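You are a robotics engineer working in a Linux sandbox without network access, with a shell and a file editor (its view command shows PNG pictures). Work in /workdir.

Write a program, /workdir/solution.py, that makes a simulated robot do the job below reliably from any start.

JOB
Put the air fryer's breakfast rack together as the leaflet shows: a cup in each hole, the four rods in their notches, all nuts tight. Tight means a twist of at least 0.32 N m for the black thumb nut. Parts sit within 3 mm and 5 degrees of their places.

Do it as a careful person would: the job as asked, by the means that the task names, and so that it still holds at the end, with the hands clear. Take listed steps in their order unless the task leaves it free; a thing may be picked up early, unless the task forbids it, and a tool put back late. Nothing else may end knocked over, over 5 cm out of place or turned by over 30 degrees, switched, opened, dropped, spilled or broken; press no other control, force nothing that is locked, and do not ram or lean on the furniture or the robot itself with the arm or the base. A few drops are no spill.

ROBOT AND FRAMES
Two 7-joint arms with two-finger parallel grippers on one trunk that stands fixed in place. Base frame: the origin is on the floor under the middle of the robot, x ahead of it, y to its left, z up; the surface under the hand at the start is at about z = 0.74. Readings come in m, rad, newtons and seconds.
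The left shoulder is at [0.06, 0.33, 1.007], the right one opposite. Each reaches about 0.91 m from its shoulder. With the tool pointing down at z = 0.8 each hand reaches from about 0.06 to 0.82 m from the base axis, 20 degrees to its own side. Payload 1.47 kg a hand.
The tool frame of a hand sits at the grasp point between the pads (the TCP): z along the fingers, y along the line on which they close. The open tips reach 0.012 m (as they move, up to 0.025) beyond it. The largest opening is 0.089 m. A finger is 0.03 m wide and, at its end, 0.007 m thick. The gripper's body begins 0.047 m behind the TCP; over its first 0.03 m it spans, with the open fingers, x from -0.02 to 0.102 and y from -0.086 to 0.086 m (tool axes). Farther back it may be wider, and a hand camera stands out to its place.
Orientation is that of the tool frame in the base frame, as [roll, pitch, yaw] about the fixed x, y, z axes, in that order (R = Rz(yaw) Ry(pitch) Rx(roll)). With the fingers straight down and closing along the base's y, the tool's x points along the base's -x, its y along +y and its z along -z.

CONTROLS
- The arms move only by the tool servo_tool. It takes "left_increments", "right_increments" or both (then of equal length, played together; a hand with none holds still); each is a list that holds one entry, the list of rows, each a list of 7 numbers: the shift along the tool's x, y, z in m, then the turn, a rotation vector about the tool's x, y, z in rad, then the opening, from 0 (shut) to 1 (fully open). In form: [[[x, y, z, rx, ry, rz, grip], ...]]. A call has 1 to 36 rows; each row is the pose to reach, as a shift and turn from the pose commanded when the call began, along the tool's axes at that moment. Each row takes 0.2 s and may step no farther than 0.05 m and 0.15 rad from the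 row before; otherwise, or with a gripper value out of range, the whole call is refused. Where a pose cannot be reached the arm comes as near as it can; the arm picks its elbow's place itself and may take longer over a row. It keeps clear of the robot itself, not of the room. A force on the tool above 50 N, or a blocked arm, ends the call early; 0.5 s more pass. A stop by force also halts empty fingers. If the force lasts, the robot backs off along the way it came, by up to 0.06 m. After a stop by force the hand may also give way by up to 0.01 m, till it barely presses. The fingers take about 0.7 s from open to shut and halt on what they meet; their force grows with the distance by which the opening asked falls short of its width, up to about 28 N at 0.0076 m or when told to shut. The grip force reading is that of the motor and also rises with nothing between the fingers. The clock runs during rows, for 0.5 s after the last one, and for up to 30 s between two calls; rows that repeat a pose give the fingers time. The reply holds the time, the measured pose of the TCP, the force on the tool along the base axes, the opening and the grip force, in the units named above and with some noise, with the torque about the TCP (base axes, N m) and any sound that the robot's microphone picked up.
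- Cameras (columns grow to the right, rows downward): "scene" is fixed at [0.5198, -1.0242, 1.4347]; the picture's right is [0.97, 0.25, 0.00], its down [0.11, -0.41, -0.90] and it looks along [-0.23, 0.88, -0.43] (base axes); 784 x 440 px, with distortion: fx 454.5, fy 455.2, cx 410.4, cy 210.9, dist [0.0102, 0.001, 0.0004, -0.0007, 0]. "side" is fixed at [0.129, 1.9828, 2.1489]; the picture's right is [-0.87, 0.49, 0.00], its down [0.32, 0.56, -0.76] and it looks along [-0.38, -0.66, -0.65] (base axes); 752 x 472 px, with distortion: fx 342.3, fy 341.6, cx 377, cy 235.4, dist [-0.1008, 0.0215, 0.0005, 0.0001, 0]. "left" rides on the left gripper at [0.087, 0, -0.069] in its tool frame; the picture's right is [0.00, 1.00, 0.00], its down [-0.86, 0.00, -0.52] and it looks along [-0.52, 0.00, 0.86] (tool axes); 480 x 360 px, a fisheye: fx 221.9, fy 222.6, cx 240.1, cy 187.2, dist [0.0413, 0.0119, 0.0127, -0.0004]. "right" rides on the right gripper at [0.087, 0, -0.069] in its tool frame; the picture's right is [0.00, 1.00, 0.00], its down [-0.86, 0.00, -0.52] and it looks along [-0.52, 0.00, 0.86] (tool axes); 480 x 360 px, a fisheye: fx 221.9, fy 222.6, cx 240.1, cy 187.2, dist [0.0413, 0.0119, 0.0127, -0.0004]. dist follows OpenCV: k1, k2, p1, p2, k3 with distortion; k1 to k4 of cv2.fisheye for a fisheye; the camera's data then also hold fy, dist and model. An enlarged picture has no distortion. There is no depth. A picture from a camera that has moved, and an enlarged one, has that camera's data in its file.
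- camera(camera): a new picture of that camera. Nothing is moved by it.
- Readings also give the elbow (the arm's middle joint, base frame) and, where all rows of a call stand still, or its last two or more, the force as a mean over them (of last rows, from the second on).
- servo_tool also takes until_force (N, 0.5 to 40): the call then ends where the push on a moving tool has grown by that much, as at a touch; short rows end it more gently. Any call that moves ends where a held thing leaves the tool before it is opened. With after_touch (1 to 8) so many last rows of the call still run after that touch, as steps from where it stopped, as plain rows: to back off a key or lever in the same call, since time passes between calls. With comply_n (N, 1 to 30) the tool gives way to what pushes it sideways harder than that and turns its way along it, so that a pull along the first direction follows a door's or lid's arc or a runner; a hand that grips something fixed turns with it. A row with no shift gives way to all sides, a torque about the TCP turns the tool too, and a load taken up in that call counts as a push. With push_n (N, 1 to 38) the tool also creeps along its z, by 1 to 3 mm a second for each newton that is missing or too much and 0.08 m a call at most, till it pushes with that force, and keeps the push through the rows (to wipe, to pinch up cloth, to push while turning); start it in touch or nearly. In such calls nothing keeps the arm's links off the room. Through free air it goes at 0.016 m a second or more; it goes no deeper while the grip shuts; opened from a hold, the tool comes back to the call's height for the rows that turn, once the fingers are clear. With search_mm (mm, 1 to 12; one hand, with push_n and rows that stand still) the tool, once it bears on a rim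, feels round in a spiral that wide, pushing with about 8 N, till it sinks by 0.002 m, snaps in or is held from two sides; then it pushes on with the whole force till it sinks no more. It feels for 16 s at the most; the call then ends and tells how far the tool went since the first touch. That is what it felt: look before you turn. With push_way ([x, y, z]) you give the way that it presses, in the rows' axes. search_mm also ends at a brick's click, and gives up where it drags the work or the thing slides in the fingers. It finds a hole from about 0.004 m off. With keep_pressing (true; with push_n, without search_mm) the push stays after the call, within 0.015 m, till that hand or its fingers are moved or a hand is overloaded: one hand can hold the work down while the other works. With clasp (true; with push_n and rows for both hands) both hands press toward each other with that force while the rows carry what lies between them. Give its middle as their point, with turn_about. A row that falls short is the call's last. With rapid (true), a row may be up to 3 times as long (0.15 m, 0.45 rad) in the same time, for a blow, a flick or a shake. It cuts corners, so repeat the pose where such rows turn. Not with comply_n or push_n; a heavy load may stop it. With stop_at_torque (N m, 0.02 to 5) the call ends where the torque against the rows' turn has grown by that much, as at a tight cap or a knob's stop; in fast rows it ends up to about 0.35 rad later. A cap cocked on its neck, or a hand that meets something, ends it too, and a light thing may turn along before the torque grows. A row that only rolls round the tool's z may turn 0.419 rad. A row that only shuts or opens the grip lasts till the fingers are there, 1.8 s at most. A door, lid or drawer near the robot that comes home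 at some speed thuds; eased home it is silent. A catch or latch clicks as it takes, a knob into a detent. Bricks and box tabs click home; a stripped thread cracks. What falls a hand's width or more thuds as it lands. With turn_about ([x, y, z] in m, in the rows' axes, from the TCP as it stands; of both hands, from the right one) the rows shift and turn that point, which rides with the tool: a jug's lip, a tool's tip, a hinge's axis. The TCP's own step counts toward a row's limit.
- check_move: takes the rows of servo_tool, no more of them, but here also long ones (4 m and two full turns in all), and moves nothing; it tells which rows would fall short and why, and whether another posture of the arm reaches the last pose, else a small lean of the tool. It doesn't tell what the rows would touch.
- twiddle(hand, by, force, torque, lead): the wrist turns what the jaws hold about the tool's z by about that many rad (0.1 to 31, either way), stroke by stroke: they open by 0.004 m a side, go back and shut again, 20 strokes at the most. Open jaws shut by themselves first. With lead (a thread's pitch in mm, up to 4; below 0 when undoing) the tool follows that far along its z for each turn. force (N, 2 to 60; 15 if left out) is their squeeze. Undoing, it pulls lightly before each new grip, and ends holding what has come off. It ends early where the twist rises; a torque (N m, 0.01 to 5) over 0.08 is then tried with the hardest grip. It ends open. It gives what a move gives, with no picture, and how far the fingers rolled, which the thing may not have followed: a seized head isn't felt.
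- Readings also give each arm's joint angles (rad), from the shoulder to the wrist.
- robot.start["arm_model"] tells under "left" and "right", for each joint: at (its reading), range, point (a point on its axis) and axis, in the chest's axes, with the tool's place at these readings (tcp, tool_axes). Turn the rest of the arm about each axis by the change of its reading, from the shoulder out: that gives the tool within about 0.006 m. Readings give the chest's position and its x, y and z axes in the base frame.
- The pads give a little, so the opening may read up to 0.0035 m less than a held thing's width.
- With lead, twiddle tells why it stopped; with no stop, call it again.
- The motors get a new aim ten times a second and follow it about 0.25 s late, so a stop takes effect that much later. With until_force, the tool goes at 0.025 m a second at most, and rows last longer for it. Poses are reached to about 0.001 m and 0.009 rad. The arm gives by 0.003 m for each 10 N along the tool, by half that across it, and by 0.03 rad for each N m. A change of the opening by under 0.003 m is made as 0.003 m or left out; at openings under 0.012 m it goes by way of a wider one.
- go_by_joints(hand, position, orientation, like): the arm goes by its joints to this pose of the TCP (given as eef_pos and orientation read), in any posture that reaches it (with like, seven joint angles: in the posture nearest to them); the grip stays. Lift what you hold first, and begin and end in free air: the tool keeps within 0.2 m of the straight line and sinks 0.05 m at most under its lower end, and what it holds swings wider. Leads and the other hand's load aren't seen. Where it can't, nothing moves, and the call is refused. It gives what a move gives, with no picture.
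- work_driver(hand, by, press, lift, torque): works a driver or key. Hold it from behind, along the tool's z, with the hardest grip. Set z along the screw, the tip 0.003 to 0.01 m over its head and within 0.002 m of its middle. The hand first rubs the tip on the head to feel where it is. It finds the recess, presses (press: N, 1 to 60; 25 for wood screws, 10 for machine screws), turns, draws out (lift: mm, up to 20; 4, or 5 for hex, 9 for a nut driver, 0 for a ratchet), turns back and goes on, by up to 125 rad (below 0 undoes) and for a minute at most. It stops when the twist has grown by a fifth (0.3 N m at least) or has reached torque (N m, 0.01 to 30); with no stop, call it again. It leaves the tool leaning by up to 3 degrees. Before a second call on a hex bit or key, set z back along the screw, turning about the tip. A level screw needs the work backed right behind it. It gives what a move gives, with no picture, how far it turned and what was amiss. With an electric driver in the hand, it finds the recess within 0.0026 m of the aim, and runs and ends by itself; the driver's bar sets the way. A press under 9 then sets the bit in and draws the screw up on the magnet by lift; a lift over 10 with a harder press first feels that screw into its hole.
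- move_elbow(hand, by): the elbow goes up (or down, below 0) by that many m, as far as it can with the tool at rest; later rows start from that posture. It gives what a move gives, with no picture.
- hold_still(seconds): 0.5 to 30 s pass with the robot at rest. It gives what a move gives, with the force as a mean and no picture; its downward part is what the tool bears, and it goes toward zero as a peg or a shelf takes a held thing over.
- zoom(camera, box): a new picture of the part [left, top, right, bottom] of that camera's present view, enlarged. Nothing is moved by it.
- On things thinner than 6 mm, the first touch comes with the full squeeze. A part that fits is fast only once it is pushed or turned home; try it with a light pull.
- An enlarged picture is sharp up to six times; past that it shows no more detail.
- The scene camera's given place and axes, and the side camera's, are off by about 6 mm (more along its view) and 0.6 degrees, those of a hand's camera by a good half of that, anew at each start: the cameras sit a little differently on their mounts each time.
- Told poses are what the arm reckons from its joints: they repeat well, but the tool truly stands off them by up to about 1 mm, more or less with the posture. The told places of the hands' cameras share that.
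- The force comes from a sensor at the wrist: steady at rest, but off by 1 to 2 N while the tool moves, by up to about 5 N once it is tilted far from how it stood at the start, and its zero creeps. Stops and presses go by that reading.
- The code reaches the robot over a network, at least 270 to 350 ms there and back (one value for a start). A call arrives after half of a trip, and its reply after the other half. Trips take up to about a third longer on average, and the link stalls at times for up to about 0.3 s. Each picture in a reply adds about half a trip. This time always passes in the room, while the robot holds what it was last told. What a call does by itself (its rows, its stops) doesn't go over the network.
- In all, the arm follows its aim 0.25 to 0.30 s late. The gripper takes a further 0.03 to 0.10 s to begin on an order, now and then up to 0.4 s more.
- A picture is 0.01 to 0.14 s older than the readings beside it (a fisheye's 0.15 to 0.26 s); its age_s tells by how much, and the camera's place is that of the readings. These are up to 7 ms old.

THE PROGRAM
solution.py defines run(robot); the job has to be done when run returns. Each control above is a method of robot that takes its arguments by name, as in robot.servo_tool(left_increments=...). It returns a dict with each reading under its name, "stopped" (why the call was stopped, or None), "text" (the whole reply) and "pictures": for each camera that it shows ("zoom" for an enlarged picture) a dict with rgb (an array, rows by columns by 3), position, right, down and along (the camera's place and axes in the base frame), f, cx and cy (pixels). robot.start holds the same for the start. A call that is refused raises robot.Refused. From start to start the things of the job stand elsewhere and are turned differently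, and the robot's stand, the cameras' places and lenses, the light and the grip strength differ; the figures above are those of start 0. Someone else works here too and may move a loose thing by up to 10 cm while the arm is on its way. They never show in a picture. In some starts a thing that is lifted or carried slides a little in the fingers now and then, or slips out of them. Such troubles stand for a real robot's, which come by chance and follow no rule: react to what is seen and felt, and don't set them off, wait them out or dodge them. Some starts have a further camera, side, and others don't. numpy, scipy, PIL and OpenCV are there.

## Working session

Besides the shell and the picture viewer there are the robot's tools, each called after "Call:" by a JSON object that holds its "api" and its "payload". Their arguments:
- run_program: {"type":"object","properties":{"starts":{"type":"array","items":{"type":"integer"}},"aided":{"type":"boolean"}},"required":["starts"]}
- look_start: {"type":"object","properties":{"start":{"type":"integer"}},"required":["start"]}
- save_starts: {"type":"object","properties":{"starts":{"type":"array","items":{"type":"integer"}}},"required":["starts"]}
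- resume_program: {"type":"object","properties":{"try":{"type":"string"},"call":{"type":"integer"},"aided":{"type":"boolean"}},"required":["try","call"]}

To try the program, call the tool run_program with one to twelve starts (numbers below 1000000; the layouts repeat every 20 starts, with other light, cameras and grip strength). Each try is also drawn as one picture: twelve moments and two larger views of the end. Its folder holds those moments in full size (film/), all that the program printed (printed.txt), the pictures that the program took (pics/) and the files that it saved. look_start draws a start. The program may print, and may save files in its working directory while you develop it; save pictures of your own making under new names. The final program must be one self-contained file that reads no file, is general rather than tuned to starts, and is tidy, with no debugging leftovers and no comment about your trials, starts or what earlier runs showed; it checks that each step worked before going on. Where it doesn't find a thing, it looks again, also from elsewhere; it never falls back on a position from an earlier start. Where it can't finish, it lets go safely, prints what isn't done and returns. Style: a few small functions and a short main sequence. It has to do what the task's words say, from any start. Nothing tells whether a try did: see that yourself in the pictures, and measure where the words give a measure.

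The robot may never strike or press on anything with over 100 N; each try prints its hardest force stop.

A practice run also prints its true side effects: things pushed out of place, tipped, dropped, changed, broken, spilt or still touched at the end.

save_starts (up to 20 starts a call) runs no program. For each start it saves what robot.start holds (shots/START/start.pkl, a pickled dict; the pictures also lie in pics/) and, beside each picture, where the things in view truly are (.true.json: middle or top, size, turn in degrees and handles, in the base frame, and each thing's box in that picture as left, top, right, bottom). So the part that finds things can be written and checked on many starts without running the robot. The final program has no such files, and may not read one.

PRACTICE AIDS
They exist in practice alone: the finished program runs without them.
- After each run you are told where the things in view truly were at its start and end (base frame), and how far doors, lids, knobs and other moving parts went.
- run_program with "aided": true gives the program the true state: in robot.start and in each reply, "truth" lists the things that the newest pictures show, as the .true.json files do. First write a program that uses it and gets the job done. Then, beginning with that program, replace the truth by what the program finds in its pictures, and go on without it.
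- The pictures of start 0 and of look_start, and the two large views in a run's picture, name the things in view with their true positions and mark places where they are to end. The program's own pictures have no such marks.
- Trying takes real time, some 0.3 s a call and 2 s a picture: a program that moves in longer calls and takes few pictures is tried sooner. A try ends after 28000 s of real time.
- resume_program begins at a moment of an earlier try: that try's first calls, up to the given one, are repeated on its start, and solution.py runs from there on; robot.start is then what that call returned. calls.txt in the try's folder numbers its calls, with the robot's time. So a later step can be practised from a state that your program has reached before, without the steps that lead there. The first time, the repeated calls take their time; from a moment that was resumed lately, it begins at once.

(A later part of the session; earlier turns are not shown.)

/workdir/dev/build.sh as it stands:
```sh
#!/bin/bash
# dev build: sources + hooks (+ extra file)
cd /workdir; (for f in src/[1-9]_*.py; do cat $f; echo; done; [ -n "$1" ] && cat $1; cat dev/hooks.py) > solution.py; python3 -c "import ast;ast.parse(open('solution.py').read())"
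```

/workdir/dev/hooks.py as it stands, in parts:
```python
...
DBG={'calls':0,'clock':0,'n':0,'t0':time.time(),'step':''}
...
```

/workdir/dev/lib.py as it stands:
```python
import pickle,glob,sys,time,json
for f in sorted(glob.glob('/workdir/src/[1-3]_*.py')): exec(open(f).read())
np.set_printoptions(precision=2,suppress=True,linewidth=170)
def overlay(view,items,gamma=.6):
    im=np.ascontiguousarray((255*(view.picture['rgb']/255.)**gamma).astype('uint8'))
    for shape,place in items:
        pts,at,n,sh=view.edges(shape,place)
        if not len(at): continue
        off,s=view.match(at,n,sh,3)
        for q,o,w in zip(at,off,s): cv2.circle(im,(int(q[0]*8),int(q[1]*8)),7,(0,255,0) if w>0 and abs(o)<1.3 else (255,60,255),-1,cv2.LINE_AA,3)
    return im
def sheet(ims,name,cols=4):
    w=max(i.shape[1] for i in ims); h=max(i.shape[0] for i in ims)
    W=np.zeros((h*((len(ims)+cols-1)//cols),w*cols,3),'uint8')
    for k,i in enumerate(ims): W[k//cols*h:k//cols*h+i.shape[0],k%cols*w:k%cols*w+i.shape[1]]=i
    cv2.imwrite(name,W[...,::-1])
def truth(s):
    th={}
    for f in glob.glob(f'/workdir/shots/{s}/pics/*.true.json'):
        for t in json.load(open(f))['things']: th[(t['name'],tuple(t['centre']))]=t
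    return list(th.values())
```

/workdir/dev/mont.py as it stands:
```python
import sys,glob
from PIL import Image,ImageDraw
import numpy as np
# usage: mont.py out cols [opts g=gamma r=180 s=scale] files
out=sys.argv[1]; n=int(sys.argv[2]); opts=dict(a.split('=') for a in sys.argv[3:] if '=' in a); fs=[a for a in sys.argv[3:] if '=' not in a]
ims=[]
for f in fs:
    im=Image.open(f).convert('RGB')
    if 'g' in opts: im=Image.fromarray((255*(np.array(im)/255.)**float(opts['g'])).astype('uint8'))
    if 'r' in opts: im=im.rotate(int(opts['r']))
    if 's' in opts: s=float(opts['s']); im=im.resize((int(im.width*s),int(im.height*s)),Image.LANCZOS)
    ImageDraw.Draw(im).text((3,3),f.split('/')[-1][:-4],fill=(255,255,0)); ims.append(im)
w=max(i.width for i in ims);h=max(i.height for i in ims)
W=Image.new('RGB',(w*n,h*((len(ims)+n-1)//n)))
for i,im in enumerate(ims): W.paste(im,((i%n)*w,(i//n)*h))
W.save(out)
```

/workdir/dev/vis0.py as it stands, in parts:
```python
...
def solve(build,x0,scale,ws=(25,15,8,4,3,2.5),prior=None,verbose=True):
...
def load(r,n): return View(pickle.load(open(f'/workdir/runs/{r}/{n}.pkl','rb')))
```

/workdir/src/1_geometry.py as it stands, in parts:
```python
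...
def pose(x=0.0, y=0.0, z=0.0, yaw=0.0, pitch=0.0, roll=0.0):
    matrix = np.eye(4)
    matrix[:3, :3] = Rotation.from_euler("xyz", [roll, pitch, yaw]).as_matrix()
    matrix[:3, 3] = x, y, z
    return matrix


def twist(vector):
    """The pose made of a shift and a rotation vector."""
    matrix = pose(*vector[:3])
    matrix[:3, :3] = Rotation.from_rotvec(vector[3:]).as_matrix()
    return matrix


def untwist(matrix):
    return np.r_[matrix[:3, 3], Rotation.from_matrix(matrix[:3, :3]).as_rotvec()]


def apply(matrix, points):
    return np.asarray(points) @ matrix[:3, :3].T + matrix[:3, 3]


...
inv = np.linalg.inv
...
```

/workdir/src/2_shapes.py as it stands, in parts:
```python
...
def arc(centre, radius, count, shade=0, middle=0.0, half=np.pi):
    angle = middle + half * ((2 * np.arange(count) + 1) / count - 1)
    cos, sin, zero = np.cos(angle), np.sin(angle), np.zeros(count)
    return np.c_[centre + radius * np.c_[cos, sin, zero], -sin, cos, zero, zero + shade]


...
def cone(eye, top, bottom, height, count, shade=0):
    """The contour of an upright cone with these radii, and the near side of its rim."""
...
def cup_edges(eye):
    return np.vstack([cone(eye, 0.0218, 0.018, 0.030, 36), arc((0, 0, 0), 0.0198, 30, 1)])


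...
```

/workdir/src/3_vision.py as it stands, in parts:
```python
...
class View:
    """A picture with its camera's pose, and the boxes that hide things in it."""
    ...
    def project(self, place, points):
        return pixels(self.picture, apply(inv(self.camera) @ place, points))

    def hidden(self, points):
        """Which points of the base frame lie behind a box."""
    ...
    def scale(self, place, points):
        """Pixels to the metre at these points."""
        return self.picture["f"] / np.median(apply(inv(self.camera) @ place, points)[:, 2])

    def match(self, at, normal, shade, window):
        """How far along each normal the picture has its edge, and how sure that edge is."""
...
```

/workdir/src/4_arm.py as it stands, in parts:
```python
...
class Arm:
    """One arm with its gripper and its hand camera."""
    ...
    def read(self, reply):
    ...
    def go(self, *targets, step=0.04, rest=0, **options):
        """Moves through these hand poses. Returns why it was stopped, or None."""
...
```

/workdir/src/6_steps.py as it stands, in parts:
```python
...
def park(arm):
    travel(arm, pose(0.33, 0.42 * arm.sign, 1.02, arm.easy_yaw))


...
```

Call:
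{"api": "run_program", "payload": {"starts": [0]}}

```text
start 0: the program ran to its end; ended at 396 s after 224 calls; force stops 0; side effects: none; picture: runs/009_start0/film.png
truly, at the start (base frame, m): rack base middle [0.475, 0.138, 0.79], turned 177.0 degrees; cup plate middle [0.55, 0.415, 0.766], turned -90.0 degrees; egg cup middle [0.433, 0.519, 0.759], turned -143.0 degrees; egg cup middle [0.425, 0.415, 0.759], turned -90.0 degrees; egg cup middle [0.425, 0.339, 0.759], turned -90.0 degrees; egg cup middle [0.351, 0.491, 0.759], turned -90.0 degrees; egg cup middle [0.351, 0.415, 0.759], turned -90.0 degrees; egg cup middle [0.351, 0.339, 0.759], turned -90.0 degrees; side frame middle [0.613, -0.11, 0.775], turned -90.0 degrees; keeper bar middle [0.531, -0.11, 0.756], turned -90.0 degrees; side frame middle [0.573, -0.11, 0.775], turned -90.0 degrees; keeper bar middle [0.493, -0.11, 0.756], turned -90.0 degrees; sausage rod middle [0.452, -0.155, 0.758], turned 0.0 degrees; sausage rod middle [0.414, -0.155, 0.758], turned 0.0 degrees; sausage rod middle [0.376, -0.155, 0.758], turned 0.0 degrees; sausage rod middle [0.338, -0.155, 0.758], turned 0.0 degrees
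truly, at the end (base frame, m): rack base middle [0.475, 0.138, 0.79], turned 177.0 degrees; cup plate middle [0.476, 0.137, 0.769], turned -3.0 degrees; egg cup middle [0.473, 0.105, 0.759], turned 150.0 degrees; egg cup middle [0.477, 0.168, 0.759], turned -158.0 degrees; egg cup middle [0.527, 0.104, 0.759], turned 111.0 degrees; egg cup middle [0.531, 0.168, 0.759], turned 111.0 degrees; egg cup middle [0.422, 0.109, 0.759], turned -68.0 degrees; egg cup middle [0.425, 0.173, 0.759], turned -68.0 degrees; side frame middle [0.613, -0.11, 0.775], turned -90.0 degrees; keeper bar middle [0.531, -0.11, 0.756], turned -90.0 degrees; side frame middle [0.367, 0.126, 0.784], turned -93.0 degrees; keeper bar middle [0.493, -0.11, 0.756], turned -90.0 degrees; sausage rod middle [0.452, -0.155, 0.758], turned 0.0 degrees; sausage rod middle [0.414, -0.155, 0.758], turned 0.0 degrees; sausage rod middle [0.376, -0.155, 0.758], turned 0.0 degrees; sausage rod middle [0.338, -0.155, 0.758], turned 0.0 degrees
f83] plate [ 1.01 -0.37  0.32  0.   -0.   -1.32] 0.88
[145 268s f83] over [-0.5  -0.05  0.32  3.77  1.63  0.28] [ 0.1 -0.3 -0.5]
[146 270s f83] down [-0.36  0.46 -1.68  5.76  1.64  0.41] [-0.6 -0.9  1.5] [ 0.07  0.04 -0.02] None
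=== step 6 call 148 real 147
[151 280s f85] egg cup candidates [([0.353, 0.494], 0.51, 0.8), ([0.366, 0.486], 0.57, 0.35)]
[153 283s f86] egg cup seen at [353.29 492.24 775.43] -25.0 0.63
[159 293s f86] gripped 0.0384 2.9 [ 0.4 -1.   1.5] [ 0.35  0.46  0.4   1.59 -3.   -1.67]
[163 302s f87] grip [-3.09  0.27 -3.14  2.17 20.55  1.63] 0.54 0.0384
[165 302s f88] rack [-0.36 -0.18 -0.22 -0.    0.   -1.57] 0.85
[166 302s f89] plate [ 0.82 -0.51  0.18 -0.    0.   -0.4 ] 0.9
[169 310s f89] over [ 0.26 -0.09  0.42  5.7  -2.45 -2.09] [ 0.5 -0.3 -0.8]
[170 312s f89] down [-0.29 -0.32 -0.88  5.74 -2.46 -1.97] [ 0.  -0.4  0.3] [0.06 0.02 0.  ] stopped in row 6 (left hand): the force on the tool changed by as much
=== step 7 call 172 real 169
[176 324s f97] side frame candidates [([0.572, -0.109], 0.45, 0.78), ([0.586, -0.115], 0.42, 0.43), ([0.444, -0.153], 0.5, 0.33), ([0.415, -0.152], 0.48, 0.33), ([0.384, -0.154], 0.48, 0.32)]
[179 329s f98] side frame seen at [ 572.69 -110.14  805.3 ] 90.2 0.95
[183 338s f98] gripped 0.0028 25.3 [-0.1  0.   0.8] [ 0.24  0.19  0.04  3.59 -2.    2.26]
[187 343s f99] grip [-0.61 -0.21  0.63 -2.59 -5.39 -0.68] 0.84 0.0028
[190 343s f100] rack [ 1.91  0.58 -0.35 -0.   -0.    4.02] 0.87
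[194 352s f100] over [-18.54  15.86   0.56   4.    -5.39  -0.99] [-0.2  0.2 -0.2]
[196 359s f100] down [-18.32  15.46  -1.8    3.    -5.39  -2.02] [-0.3  0.  -0.5] [ 0.01 -0.04  0.01] None
=== step 8 call 198 real 196
[200 365s f108] side frame candidates [([0.407, -0.153], 0.42, 0.4), ([0.439, -0.154], 0.49, 0.33), ([0.379, -0.159], 0.45, 0.35), ([0.407, -0.171], 0.42, 0.37), ([0.468, -0.173], 0.45, 0.33)]
[203 370s f109] side frame seen at [ 411.02 -151.83  804.94] 90.0 0.38
[206 373s f110] side frame seen at [ 443.   -150.87  806.65] 91.0 0.33
[209 376s f111] side frame seen at [ 376.03 -158.6   807.43] 90.0 0.33
[212 379s f112] side frame seen at [ 410.53 -171.22  808.81] 88.3 0.28
[215 382s f113] side frame seen at [ 464.17 -175.49  807.56] 89.2 0.14
[218 385s f114] side frame seen at [ 442.35 -173.1   806.73] 88.2 0.27
[221 390s f115] side frame seen at [ 413.15 -104.18  805.55] 0.1 0.28
[224 395s f116] side frame seen at [ 474.93 -151.71  807.39] 90.9 0.19
[224 395s f116] TROUBLE no loose side frame is to be seen
real 217
```

```bash
cd /workdir; sed -n 1,62p runs/009_start0/printed.txt | cut -c1-170 | grep -v candid
```

```text
[12 28s f15] calibrated right [-0.66 -1.42 -0.57  3.86  1.57 -5.78] rms 0.1577 [np.float64(0.7884615384615384), np.float64(0.7884615384615384), np.float64(0.75), np.float
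[22 54s f27] calibrated left [-1.71  1.11 11.    3.17  7.64  5.3 ] rms 0.1539 [np.float64(0.8581730769230769), np.float64(0.8293269230769231), np.float64(0.79807692307692
=== step 0 call 22 real 26
[27 67s f36] cup plate seen at [551.47 415.54 757.35] -90.0 0.79
[31 75s f36] gripped 0.012 21.5 [0.7 0.  0.2] [ 0.04  0.23  0.4  -1.59 -2.    0.29]
[35 81s f37] grip [ 1.02  0.57 -0.45  4.41  2.97  1.01] 0.93 0.012
[40 81s f38] rack [0.29 0.17 0.13 0.   0.   0.02] 0.88
[42 92s f38] over [-0.21  0.28  0.58  0.81 -1.02 -2.35] [ 0.4 -0.1 -1.7]
[44 99s f38] down [ 0.59  0.04  0.08  0.81 -3.03 -2.34] [ 0.4 -0.3 -0.8] [ 0.11 -0.02  0.03] stopped in row 1 (left hand): the force on the tool changed by as much
=== step 1 call 46 real 53
[50 109s f46] egg cup seen at [434.92 519.5  775.55] -25.0 0.63
[56 119s f46] gripped 0.0384 3.8 [ 0.4 -0.5  1.3] [-1.06 -0.38  0.47 -5.6   2.99  3.34]
[59 125s f47] grip [-1.44  2.1  -3.37  8.23 26.63 -3.25] 0.43 0.0384
[60 125s f48] rack [-0.14  0.22 -0.17  0.    0.    0.1 ] 0.82
[61 125s f49] plate [ 0.18  0.43  0.46  0.   -0.   -1.85] 0.95
[63 131s f49] over [-0.24  0.19  0.19 -5.24 -1.41  2.83] [ 0.7 -0.7  0.1]
[64 133s f49] down [ 0.17  0.03 -1.63 -4.31 -1.4   2.73] [ 0.1 -1.5  2.4] [ 0.03  0.02 -0.01] None
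=== step 2 call 66 real 72
[70 143s f56] egg cup seen at [426.79 415.42 775.16] -25.0 0.67
[74 151s f56] gripped 0.0384 2.8 [0.1 0.  1.6] [-0.74 -0.04  0.86 -1.61  7.    5.34]
[77 156s f57] grip [-1.94 -0.33 -3.48  2.62 11.38 -5.31] 0.44 0.0384
[78 156s f58] rack [-0.08 -0.1   0.12  0.    0.    0.12] 0.84
[79 156s f59] plate [ 0.09 -0.07  0.29 -0.   -0.   -1.52] 0.96
[83 165s f59] over [-0.37 -0.76  0.45 -0.91  4.37  3.44] [ 0.2 -0.3 -0.1]
[84 167s f59] down [-0.06 -0.67 -1.65 -0.97  4.37  2.41] [-0.3 -0.5  1.8] [0.01 0.07 0.  ] None
=== step 3 call 86 real 91
[90 178s f65] egg cup seen at [353.01 415.66 775.44] -25.0 0.66
[94 185s f65] gripped 0.0384 3.3 [ 0.7 -0.2  1.3] [-0.97 -0.08  1.09  0.41  0.    0.33]
[97 190s f66] grip [-0.55 -0.28 -4.11 -4.28 26.84 -0.36] 0.47 0.0384
[99 190s f67] rack [-0.23  0.05  0.01  0.   -0.   -0.06] 0.81
[100 190s f68] plate [ 0.13 -0.48  0.37  0.   -0.   -2.45] 0.98
[102 197s f68] over [-0.13  0.14  0.24  2.39  3.85  2.62] [ 0.5 -0.1 -0.1]
[103 199s f68] down [ 0.4   0.01 -1.86  2.31  3.84  2.7 ] [ 0.3 -0.3  1.3] [ 0.03 -0.03  0.  ] None
=== step 4 call 105 real 108
[109 208s f73] egg cup seen at [353.02 339.61 775.43] -25.0 0.66
[113 216s f73] gripped 0.0384 3.0 [ 0.2 -0.5  1.3] [-0.65 -0.31  0.8  -1.59  5.   -1.66]
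[116 220s f74] grip [-0.92 -0.45 -3.82 -0.14 15.82  1.68] 0.46 0.0384
[118 220s f75] rack [-0.21 -0.33 -0.09  0.    0.   -1.83] 0.81
[119 220s f76] plate [ 0.66 -0.69  0.24 -0.   -0.    0.55] 0.94
[123 230s f76] over [-0.16  0.19  0.15  0.3   3.82  3.45] [ 0.2  0.  -0.3]
[124 233s f76] down [-0.64  0.27 -1.55  0.25  3.82  3.46] [ 0.3 -0.6  0.1] [0.06 0.05 0.  ] stopped in row 6 (left hand): the force on the tool changed by as much
=== step 5 call 126 real 127
[130 242s f80] egg cup seen at [427.31 339.54 775.44] -25.0 0.67
[134 249s f80] gripped 0.0384 2.9 [ 0.1 -0.5  0.6] [ 0.07  0.32  0.19  1.59 -1.    1.33]
[138 258s f81] grip [-3.3   0.32 -3.49  0.16 22.63 -1.36] 0.52 0.0384
[140 258s f82] rack [ 0.65  0.14 -0.07  0.    0.    2.41] 0.76
[141 258s f83] plate [ 1.01 -0.37  0.32  0.   -0.   -1.32] 0.88
[145 268s f83] over [-0.5  -0.05  0.32  3.77  1.63  0.28] [ 0.1 -0.3 -0.5]
[146 270s f83] down [-0.36  0.46 -1.68  5.76  1.64  0.41] [-0.6 -0.9  1.5] [ 0.07  0.04 -0.02] None
=== step 6 call 148 real 147
[153 283s f86] egg cup seen at [353.29 492.24 775.43] -25.0 0.63
[159 293s f86] gripped 0.0384 2.9 [ 0.4 -1.   1.5] [ 0.35  0.46  0.4   1.59 -3.   -1.67]
[163 302s f87] grip [-3.09  0.27 -3.14  2.17 20.55  1.63] 0.54 0.0384
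[165 302s f88] rack [-0.36 -0.18 -0.22 -0.    0.   -1.57] 0.85
[166 302s f89] plate [ 0.82 -0.51  0.18 -0.    0.   -0.4 ] 0.9
```

View /workdir/runs/009_start0/film.png

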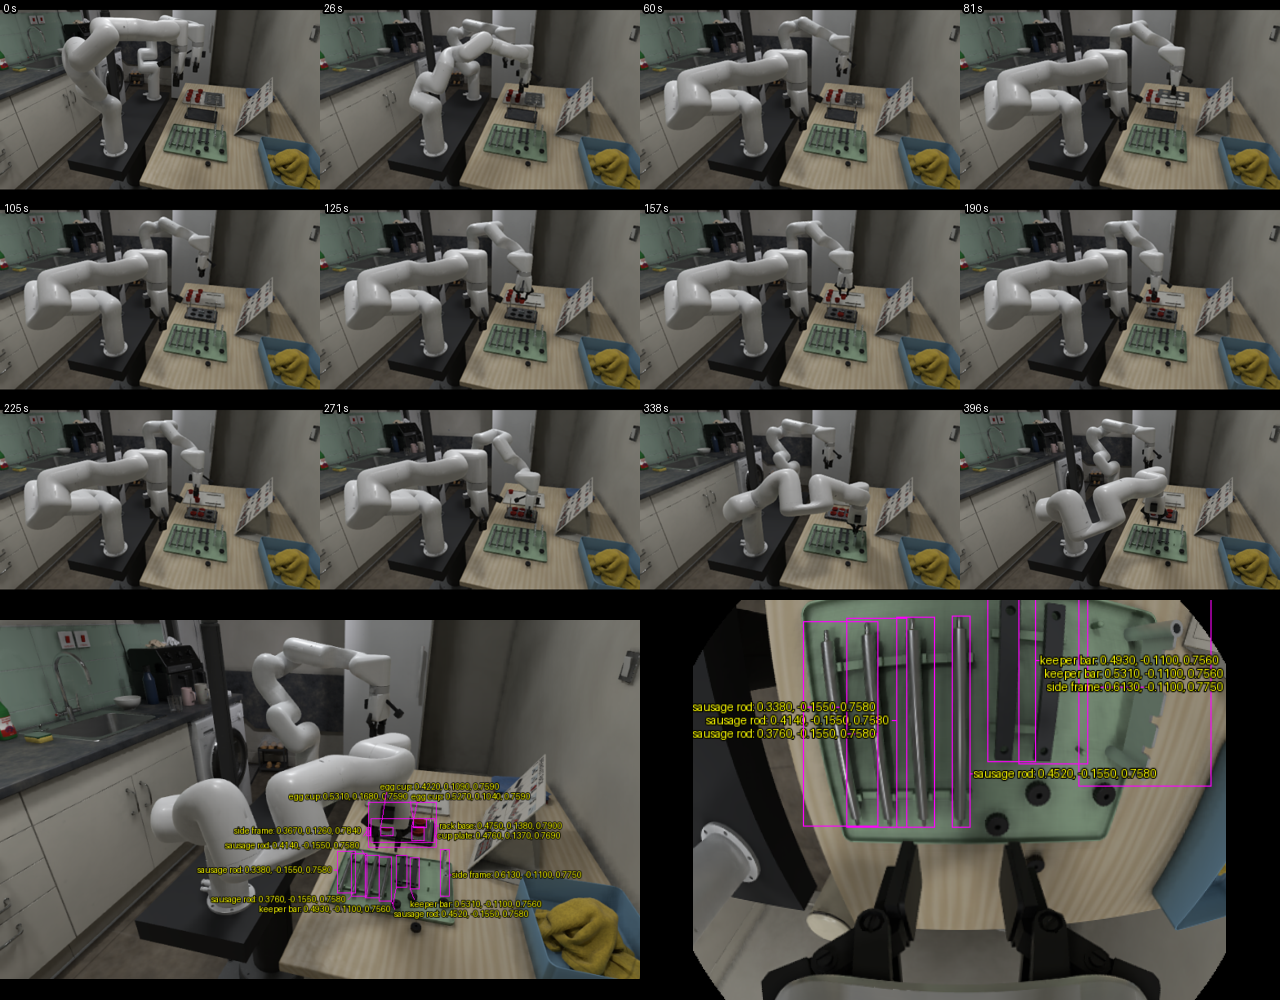

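```bash
cd /workdir; python3 dev/mont.py /tmp/m.png 4 runs/009_start0/fits/{046_0,047_0,057_0,081_0,098_0,099_0,099_1,100_0}.jpg; python3 -c "
import pickle,numpy as np
s=pickle.load(open('shots/0/start.pkl','rb'))
import pprint
for k,v in s['arm_model'].items():
    print(k); pprint.pprint(v,width=200) if k=='right' else None
"
```

```text
left
right
{'at': [1.12486, -0.50929, -0.44104, 2.07956, -0.21031, 1.53118, -2.39983],
 'axis': [[0.0, 0.0, 1.0], [-0.9022, 0.4313, 0.0], [-0.2103, -0.4399, 0.8731], [-0.6551, 0.7263, 0.2082], [0.7362, 0.6755, -0.0401], [-0.6761, 0.7368, -0.0004], [-0.0001, -0.0006, -1.0]],
 'point': [[0.06, -0.33, 0.0], [0.06, -0.33, 0.0], [-0.0016, -0.4589, 0.2558], [0.0365, -0.4312, 0.279], [0.3018, -0.2096, 0.341], [0.3018, -0.2096, 0.341], [0.3578, -0.1583, 0.2439]],
 'range': [[-3.05433, 3.05433], [-2.02458, 2.05949], [-3.05433, 3.05433], [-0.05236, 3.15905], [-3.05433, 3.05433], [-1.65806, 3.10669], [-3.05433, 3.05433]],
 'slides': [False, False, False, False, False, False, False],
 'tcp': [0.3578, -0.1584, 0.0941],
 'tool_axes': [[-1.0, -0.0007, 0.0001], [-0.0007, 1.0, -0.0006], [-0.0001, -0.0006, -1.0]]}
```

View /tmp/m.png

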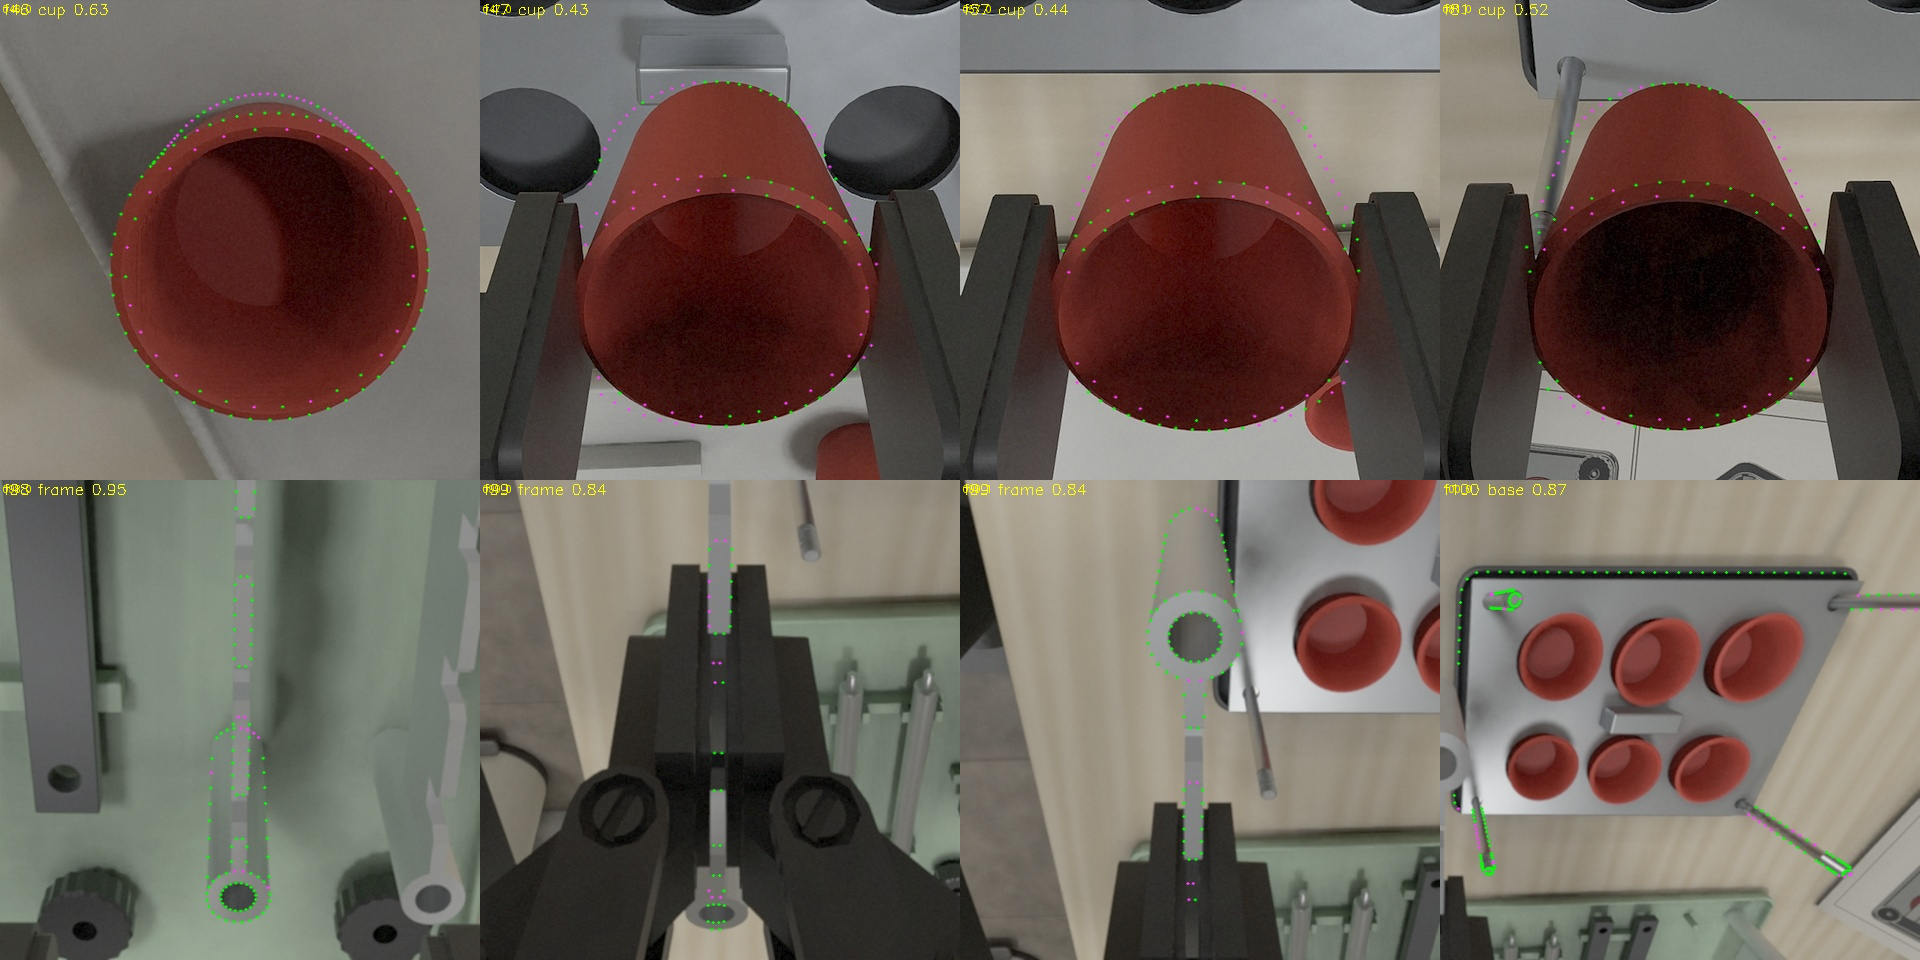

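```bash
cd /workdir; cat >> dev/lib.py <<'EOF'
def loadfit(run,n):
    d=glob.glob(f'/workdir/runs/{run:03d}_*/fits')[0] if isinstance(run,int) else run+'/fits'
    f=pickle.load(open(f'{d}/{n:03d}.pkl','rb')); vs=[]
    for key,cam,scr in f['views']:
        p=pickle.load(open(f'{d}/v{key}.pkl','rb')); p['rgb']=cv2.imdecode(p['rgb'],1); vs.append(View(p,cam,scr))
    f['views']=vs; return f
def fitdims(maker,params,pslack,groups,windows=(.003,.002,.0015,.001,.0007,.0005,.0004,.0003,.0003)):
    """groups: list of [views,pose,slack]; maker(*params)->shape"""
    params=np.array(params,float); p0=params.copy(); pslack=np.array(pslack,float); n=len(params); pri=[g[1].copy() for g in groups]
    for w in windows:
        A=[];b=[];W=[];S=[]
        for gi,(views,place,slack) in enumerate(groups):
            for v in views:
                eye=apply(inv(place),v.camera[:3,3]); E=maker(*params)(eye)
                at=v.project(place,E[:,:3]); t=v.project(place,E[:,:3]+1e-5*E[:,3:6])-at; nm=t[:,::-1]*(-1,1)/(np.linalg.norm(t,axis=1,keepdims=True)+1e-12)
                ok=((at>3)&(at<v.size-4)).all(1)&~v.hidden(apply(place,E[:,:3]))
                J=np.zeros((len(E),n+6*len(groups)))
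                for k in range(n):
                    E2=maker(*(params+1e-6*np.eye(n)[k]))(eye)
                    if len(E2)==len(E): J[:,k]=((v.project(place,E2[:,:3])-at)*nm).sum(1)/1e-6*pslack[k]
                for k in range(6): J[:,n+6*gi+k]=((v.project(place@twist(1e-5*np.eye(6)[k]),E[:,:3])-at)*nm).sum(1)/1e-5*max(slack[k],1e-7)
                reach=np.clip(w*v.scale(place,E[ok,:3]),2.5,25); off,s=v.match(at[ok],nm[ok],E[ok,6],reach)
                A.append(J[ok]);b.append(off);W.append(s);S.append(np.full(len(s),max(.6,reach/4)))
        A=np.vstack(A);b,W,S=map(np.concatenate,(b,W,S)); x=np.zeros(A.shape[1])
        st=np.concatenate([(params-p0)/pslack]+[untwist(inv(p)@g[1])/np.maximum(g[2],1e-7) for p,g in zip(pri,groups)])
        for _ in range(6):
            ww=.15*W/S**2/(1+((b-A@x)/S)**2); x=np.linalg.solve(A.T*ww@A+np.eye(len(x)),A.T*ww@b-st)
        params+=x[:n]*pslack
        for gi,g in enumerate(groups): g[1]=g[1]@twist(x[n+6*gi:n+6*gi+6]*np.array(g[2]))
    print('share',np.mean((W>0)&(abs(b-A@x)<1.3)))
    return params
EOF
cat > /tmp/cup.py <<'EOF'
exec(open('/workdir/dev/lib.py').read())
def mk(ro,ri,dz,rb,h): return lambda eye: np.vstack([cone(eye,ro,rb,h,36),arc((0,0,dz),ri,30,1)])
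G=[]
for n in (46,56,65,73):
    f=loadfit(9,n); p=f['pose'].copy(); p[2,3]=.7745; G.append([f['views'],p,(.003,.003,.0002,0,0,0)])
for n in (47,57,66,74,81):
    f=loadfit(9,n); G.append([f['views'],f['guess'],(.003,.001,.001,.02,.05,0)])
P=fitdims(mk,(.0216,.0198,0,.016,.030),(.002,.002,.002,.002,.001),G); print(P*1e3)
for g,n in zip(G,(46,56,65,73,47,57,66,74,81)): print(untwist(inv(loadfit(9,n)['guess'])@g[1])*1e3)
sheet([overlay(g[0][0],[(mk(*P),g[1])]) for g in G[2:6]+G[8:]],'/tmp/m.png',3)
EOF
python3 /tmp/cup.py
```

```text
share 0.6165644171779141
[21.92 20.4   1.06 17.11 29.23]
[ 0.84 -2.36  2.8  -0.    0.   -0.  ]
[ 0.97 -1.38  2.57 -0.    0.   -0.  ]
[ 1.43 -1.06  2.64  0.    0.   -0.  ]
[ 1.75  0.33  3.27 -0.    0.   -0.  ]
[-0.9   0.37 -0.97 14.75 -9.49  0.08]
[-0.78  0.06 -0.53 -5.83 -9.84 -0.05]
[  0.28   0.15  -0.76  -4.6  -24.76  -0.14]
[ -0.53   0.39  -0.43   0.84 -65.16  -0.01]
[ -1.14   0.43  -0.81   8.71 -20.62  -0.01]
```

View /tmp/m.png

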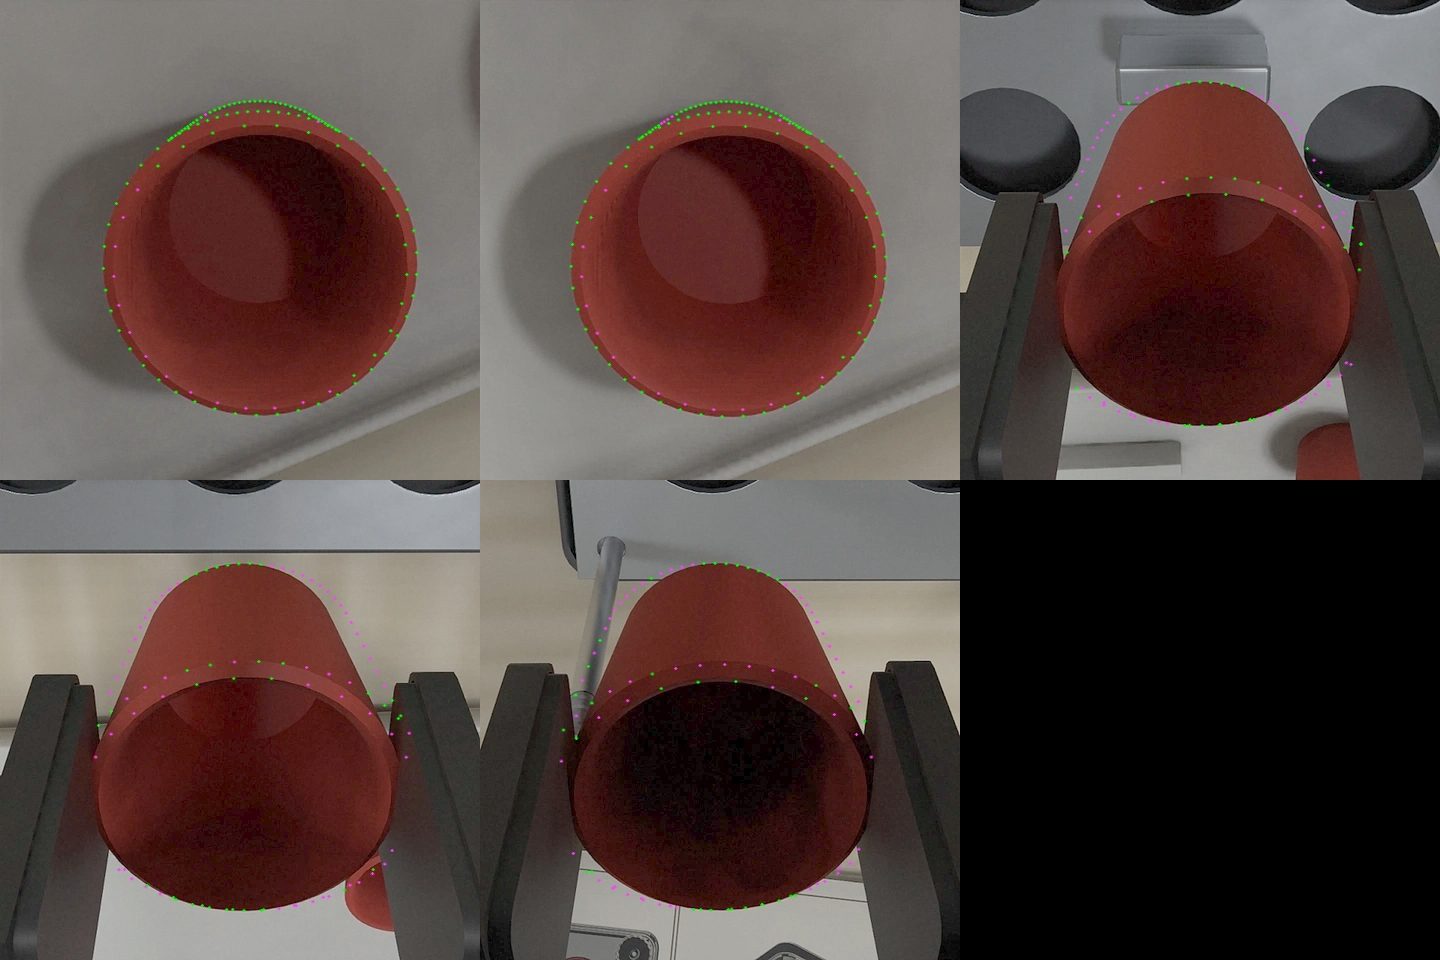

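```bash
cd /workdir; cat > /tmp/cup.py <<'EOF'
exec(open('/workdir/dev/lib.py').read())
def mk(ro,ri,dz,rb,h,sq,sx):
    def f(eye):
        E=np.vstack([cone(eye,ro,rb,h,36),arc((0,0,dz),ri,30,1)])
        if eye[2]<0.095: E=E*(sx,sq,1,sx,sq,1,1)
        return E
    return f
G=[]
for n in (46,56,65,73):
    f=loadfit(9,n); p=f['pose'].copy(); p[2,3]=.7735; G.append([f['views'],p,(.003,.003,.0005,0,0,0)]); print(apply(inv(p),f['views'][0].camera[:3,3]))
for n in (47,57,66,74,81):
    f=loadfit(9,n); G.append([f['views'],f['guess']@pose(z=-.002),(.003,.001,.001,.02,.03,0)])
P=fitdims(mk,(.0219,.0200,0.0015,.017,.029,.88,1),(.002,.002,.002,.002,.001,.05,.05),G); print(P*1e3)
for g,n in zip(G,(46,56,65,73,47,57,66,74,81)): print(untwist(inv(loadfit(9,n)['guess'])@g[1])*1e3,g[1][2,3])
sheet([overlay(g[0][0],[(mk(*P),g[1])]) for g in G[3:6]],'/tmp/m.png',3)
EOF
python3 /tmp/cup.py
```

```text
[0.06 0.   0.17]
[0.06 0.   0.17]
[0.06 0.   0.17]
[0.06 0.   0.17]
share 0.8490740740740741
[ 22.05  20.54   1.13  17.1   30.03 893.22 999.37]
[ 0.5  -2.38  1.85 -0.    0.   -0.  ] 0.7736027594222884
[ 0.6  -1.39  1.49 -0.    0.   -0.  ] 0.7733724376334159
[ 1.09 -1.07  1.66  0.    0.   -0.  ] 0.7735548347376854
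[ 1.4   0.32  2.27 -0.    0.   -0.  ] 0.7735208009245185
[-2.03  0.2  -2.21 -0.99  1.11 -0.  ] 0.8882374157978574
[-1.55  0.71 -1.35 -0.46 -1.06 -0.  ] 0.8886177251256747
[-0.44  0.86 -1.91  1.55 -1.58  0.  ] 0.888719585207014
[-0.58  0.3  -1.94 -0.64  0.02  0.  ] 0.8877839295225313
[-1.69 -0.09 -1.68 -3.67 -0.7  -0.02] 0.8886545696304706
```

View /tmp/m.png

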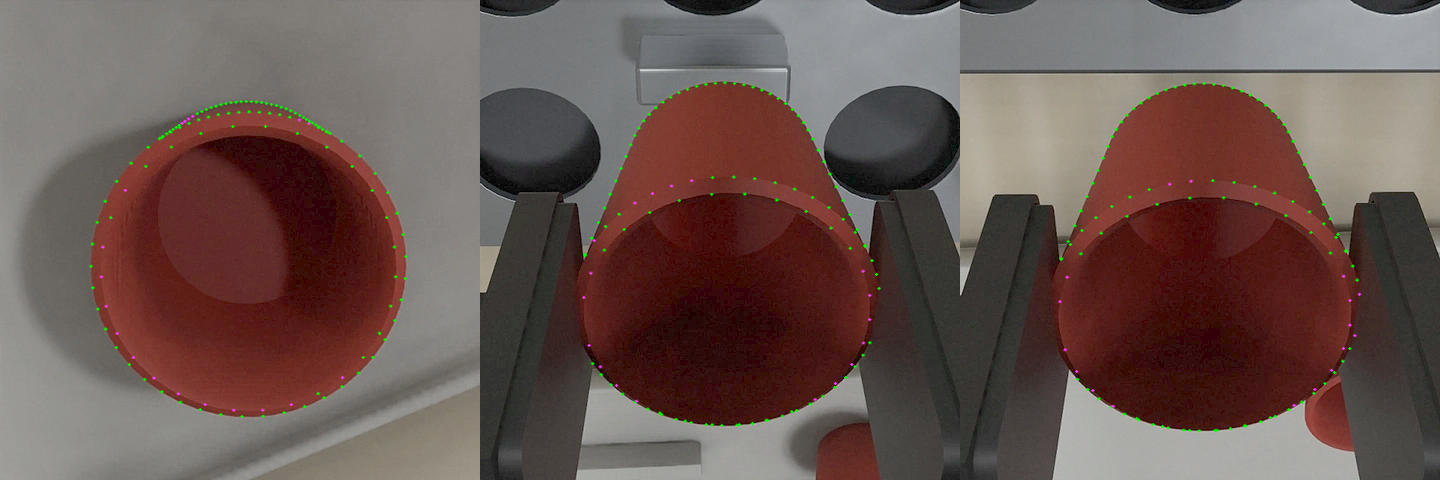

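```bash
cd /workdir; python3 - <<'EOF'
p='src/2_shapes.py'; s=open(p).read()
s=s.replace("np.vstack([cone(eye, 0.0218, 0.018, 0.030, 36), arc((0, 0, 0), 0.0198, 30, 1)])","np.vstack([cone(eye, 0.022, 0.0171, 0.030, 36), arc((0, 0, 0.0011), 0.0205, 30)])")
open(p,'w').write(s)
EOF
cat > dev/x_elbow.py <<'EOF'
def run(robot):
    for side in ('right','left'):
        arm=Arm(robot,side); s=arm.sign
        def show(tag):
            r=DBG['last']
            print(side,tag,'err',round(np.linalg.norm(untwist(inv(arm.aim)@arm.pose)[:3])*1e3,1),'elbow',np.array(r[side+'_elbow']),'q',np.array(r[side+'_joint angles']),r['clock'])
        def mv(x,y,z,t):
            arm.go(pose(x,y,z,arm.easy_yaw+t),rest=1); show((x,y,z,t))
        for a in ((.48,.08,1.02,0),(.48,.14,.95,0),(.48,.14,.95,1.9),(.48,.14,.95,-1.9),(.33,.42*s,1.02,0),(.48,.2*s,.97,0),(.57,.11*s,.9,.9),(.38,.14,.9,.9)): mv(*a)
        for k in range(2):
            try: arm.read(robot.move_elbow(hand=side,by=0.3)); show('up')
            except robot.Refused as e: print(e)
        for a in ((.48,.2*s,.97,0),(.57,.11*s,.9,.9),(.3,-.25*s,.9,.9),(.3,-.25*s,.9,-2.9),(.3,-.25*s,.9,2.9),(.7,-.25*s,.9,2.9),(.7,-.25*s,.9,-2.9),(.48,.2*s,.97,0)): mv(*a)
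        arm.read(robot.move_elbow(hand=side,by=0.3)); show('up')
        mv(.33,.42*s,1.02,0) if side=='left' else None
        park(arm)
_r=run
def run(robot):
    l=Arm(robot,'left'); park(l); robot.start={**robot.start,**{k:v for k,v in DBG['last'].items() if k!='pictures'}}; _r(robot)
EOF
dev/build.sh dev/x_elbow.py
```

```text
(no output)
```

Call:
{"api": "run_program", "payload": {"starts": [0]}}

```text
start 0: the program ran to its end; ended at 174 s after 56 calls; force stops 0; side effects: none; picture: runs/010_start0/film.png
truly, at the start (base frame, m): rack base middle [0.475, 0.138, 0.79], turned 177.0 degrees; cup plate middle [0.55, 0.415, 0.766], turned -90.0 degrees; egg cup middle [0.433, 0.519, 0.759], turned -143.0 degrees; egg cup middle [0.425, 0.415, 0.759], turned -90.0 degrees; egg cup middle [0.425, 0.339, 0.759], turned -90.0 degrees; egg cup middle [0.351, 0.491, 0.759], turned -90.0 degrees; egg cup middle [0.351, 0.415, 0.759], turned -90.0 degrees; egg cup middle [0.351, 0.339, 0.759], turned -90.0 degrees; side frame middle [0.613, -0.11, 0.775], turned -90.0 degrees; keeper bar middle [0.531, -0.11, 0.756], turned -90.0 degrees; side frame middle [0.573, -0.11, 0.775], turned -90.0 degrees; keeper bar middle [0.493, -0.11, 0.756], turned -90.0 degrees; sausage rod middle [0.452, -0.155, 0.758], turned 0.0 degrees; sausage rod middle [0.414, -0.155, 0.758], turned 0.0 degrees; sausage rod middle [0.376, -0.155, 0.758], turned 0.0 degrees; sausage rod middle [0.338, -0.155, 0.758], turned 0.0 degrees
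truly, at the end (base frame, m): rack base middle [0.475, 0.138, 0.79], turned 177.0 degrees; cup plate middle [0.55, 0.415, 0.766], turned -90.0 degrees; egg cup middle [0.433, 0.519, 0.759], turned -143.0 degrees; egg cup middle [0.425, 0.415, 0.759], turned -90.0 degrees; egg cup middle [0.425, 0.339, 0.759], turned -90.0 degrees; egg cup middle [0.351, 0.491, 0.759], turned -90.0 degrees; egg cup middle [0.351, 0.415, 0.759], turned -90.0 degrees; egg cup middle [0.351, 0.339, 0.759], turned -90.0 degrees; side frame middle [0.613, -0.11, 0.775], turned -90.0 degrees; keeper bar middle [0.531, -0.11, 0.756], turned -90.0 degrees; side frame middle [0.573, -0.11, 0.775], turned -90.0 degrees; keeper bar middle [0.493, -0.11, 0.756], turned -90.0 degrees; sausage rod middle [0.452, -0.155, 0.758], turned 0.0 degrees; sausage rod middle [0.414, -0.155, 0.758], turned 0.0 degrees; sausage rod middle [0.376, -0.155, 0.758], turned 0.0 degrees; sausage rod middle [0.338, -0.155, 0.758], turned 0.0 degrees
7, 0.25, 0.9, -2.9) err 329.6 elbow [ 0.32 -0.3   1.15] q [ 3.06 -1.06 -1.64  1.68 -1.06  1.46  3.06] 77.2
right (0.48, -0.2, 0.97, 0) err 167.6 elbow [ 0.2  -0.59  1.04] q [ 1.93 -1.53 -1.05  1.97 -1.31  2.02 -0.58] 83.6
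right up err 168.0 elbow [ 0.1  -0.37  1.3 ] q [ 1.18 -0.12 -1.22  2.09 -0.12  1.1  -1.37] 86.0
left (0.48, 0.08, 1.02, 0) err 2.3 elbow [0.12 0.3  1.3 ] q [ 0.5   0.04  0.04  1.84 -0.    1.26  0.1 ] 91.9
left (0.48, 0.14, 0.95, 0) err 2.6 elbow [0.11 0.31 1.3 ] q [ 0.43 -0.01 -0.01  2.1  -0.    1.05 -0.01] 93.6
left (0.48, 0.14, 0.95, 1.9) err 2.2 elbow [0.11 0.31 1.3 ] q [ 0.41 -0.01  0.01  2.1   0.    1.04  1.89] 97.6
left (0.48, 0.14, 0.95, -1.9) err 2.2 elbow [0.11 0.31 1.3 ] q [ 0.39 -0.01  0.04  2.1  -0.01  1.05 -1.91] 105.2
left (0.33, 0.42, 1.02, 0) err 0.5 elbow [-0.09  0.33  1.27] q [-0.08 -0.69 -0.18  2.47 -0.12  1.35 -0.62] 109.2
left (0.48, 0.2, 0.97, 0) err 1.4 elbow [0.08 0.32 1.3 ] q [ 0.13 -0.09  0.17  2.14  0.02  1.1  -0.15] 111.9
left (0.57, 0.11, 0.9, 0.9) err 2.6 elbow [0.2  0.28 1.26] q [ 0.26  0.36  0.17  1.78 -0.07  1.02  0.92] 114.5
left (0.38, 0.14, 0.9, 0.9) err 1.3 elbow [0.04 0.33 1.3 ] q [ 0.3  -0.24  0.23  2.49  0.07  0.89  0.95] 116.6
left up err 1.7 elbow [0.04 0.32 1.3 ] q [ 0.3  -0.24  0.23  2.49  0.07  0.89  0.95] 117.8
left up err 1.7 elbow [0.04 0.32 1.3 ] q [ 0.3  -0.24  0.23  2.49  0.07  0.89  0.95] 119.1
left (0.48, 0.2, 0.97, 0) err 2.4 elbow [0.08 0.32 1.3 ] q [ 0.27 -0.09  0.03  2.14  0.    1.1  -0.14] 121.7
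left (0.57, 0.11, 0.9, 0.9) err 2.4 elbow [0.2  0.27 1.26] q [ 0.37  0.35  0.04  1.78 -0.01  1.01  0.88] 124.3
left (0.3, -0.25, 0.9, 0.9) err 3.9 elbow [0.16 0.15 1.22] q [ 1.    0.62  0.24  1.4  -0.15  1.15  1.72] 128.0
left (0.3, -0.25, 0.9, -2.9) err 3.5 elbow [0.23 0.17 1.19] q [ 0.58  0.8   0.89  1.37 -0.62  1.26 -1.82] 135.7
left (0.3, -0.25, 0.9, 2.9) err 3.6 elbow [0.04 0.09 1.17] q [ 1.83  0.87 -1.04  1.36  0.75  1.33  3.06] 148.6
left (0.7, -0.25, 0.9, 2.9) err 273.7 elbow [0.19 0.07 1.08] q [ 1.3   1.3  -1.37  0.52  1.26  1.71  3.06] 150.6
left (0.7, -0.25, 0.9, -2.9) err 273.8 elbow [0.18 0.07 1.08] q [ 1.29  1.23 -1.09  0.56  0.99  1.63 -2.72] 162.2
left (0.48, 0.2, 0.97, 0) err 186.5 elbow [-0.1   0.09  1.1 ] q [ 2.29  1.38 -2.31  2.57  0.84  1.77 -1.06] 168.5
left up err 186.7 elbow [-0.13  0.27  1.23] q [ 2.99  0.87 -2.65  2.65  0.38  1.32 -0.54] 170.3
left (0.33, 0.42, 1.02, 0) err 146.4 elbow [-0.04  0.11  1.18] q [ 2.03  1.14 -2.95  2.66  0.17  1.61 -1.64] 173.0
real 54
```

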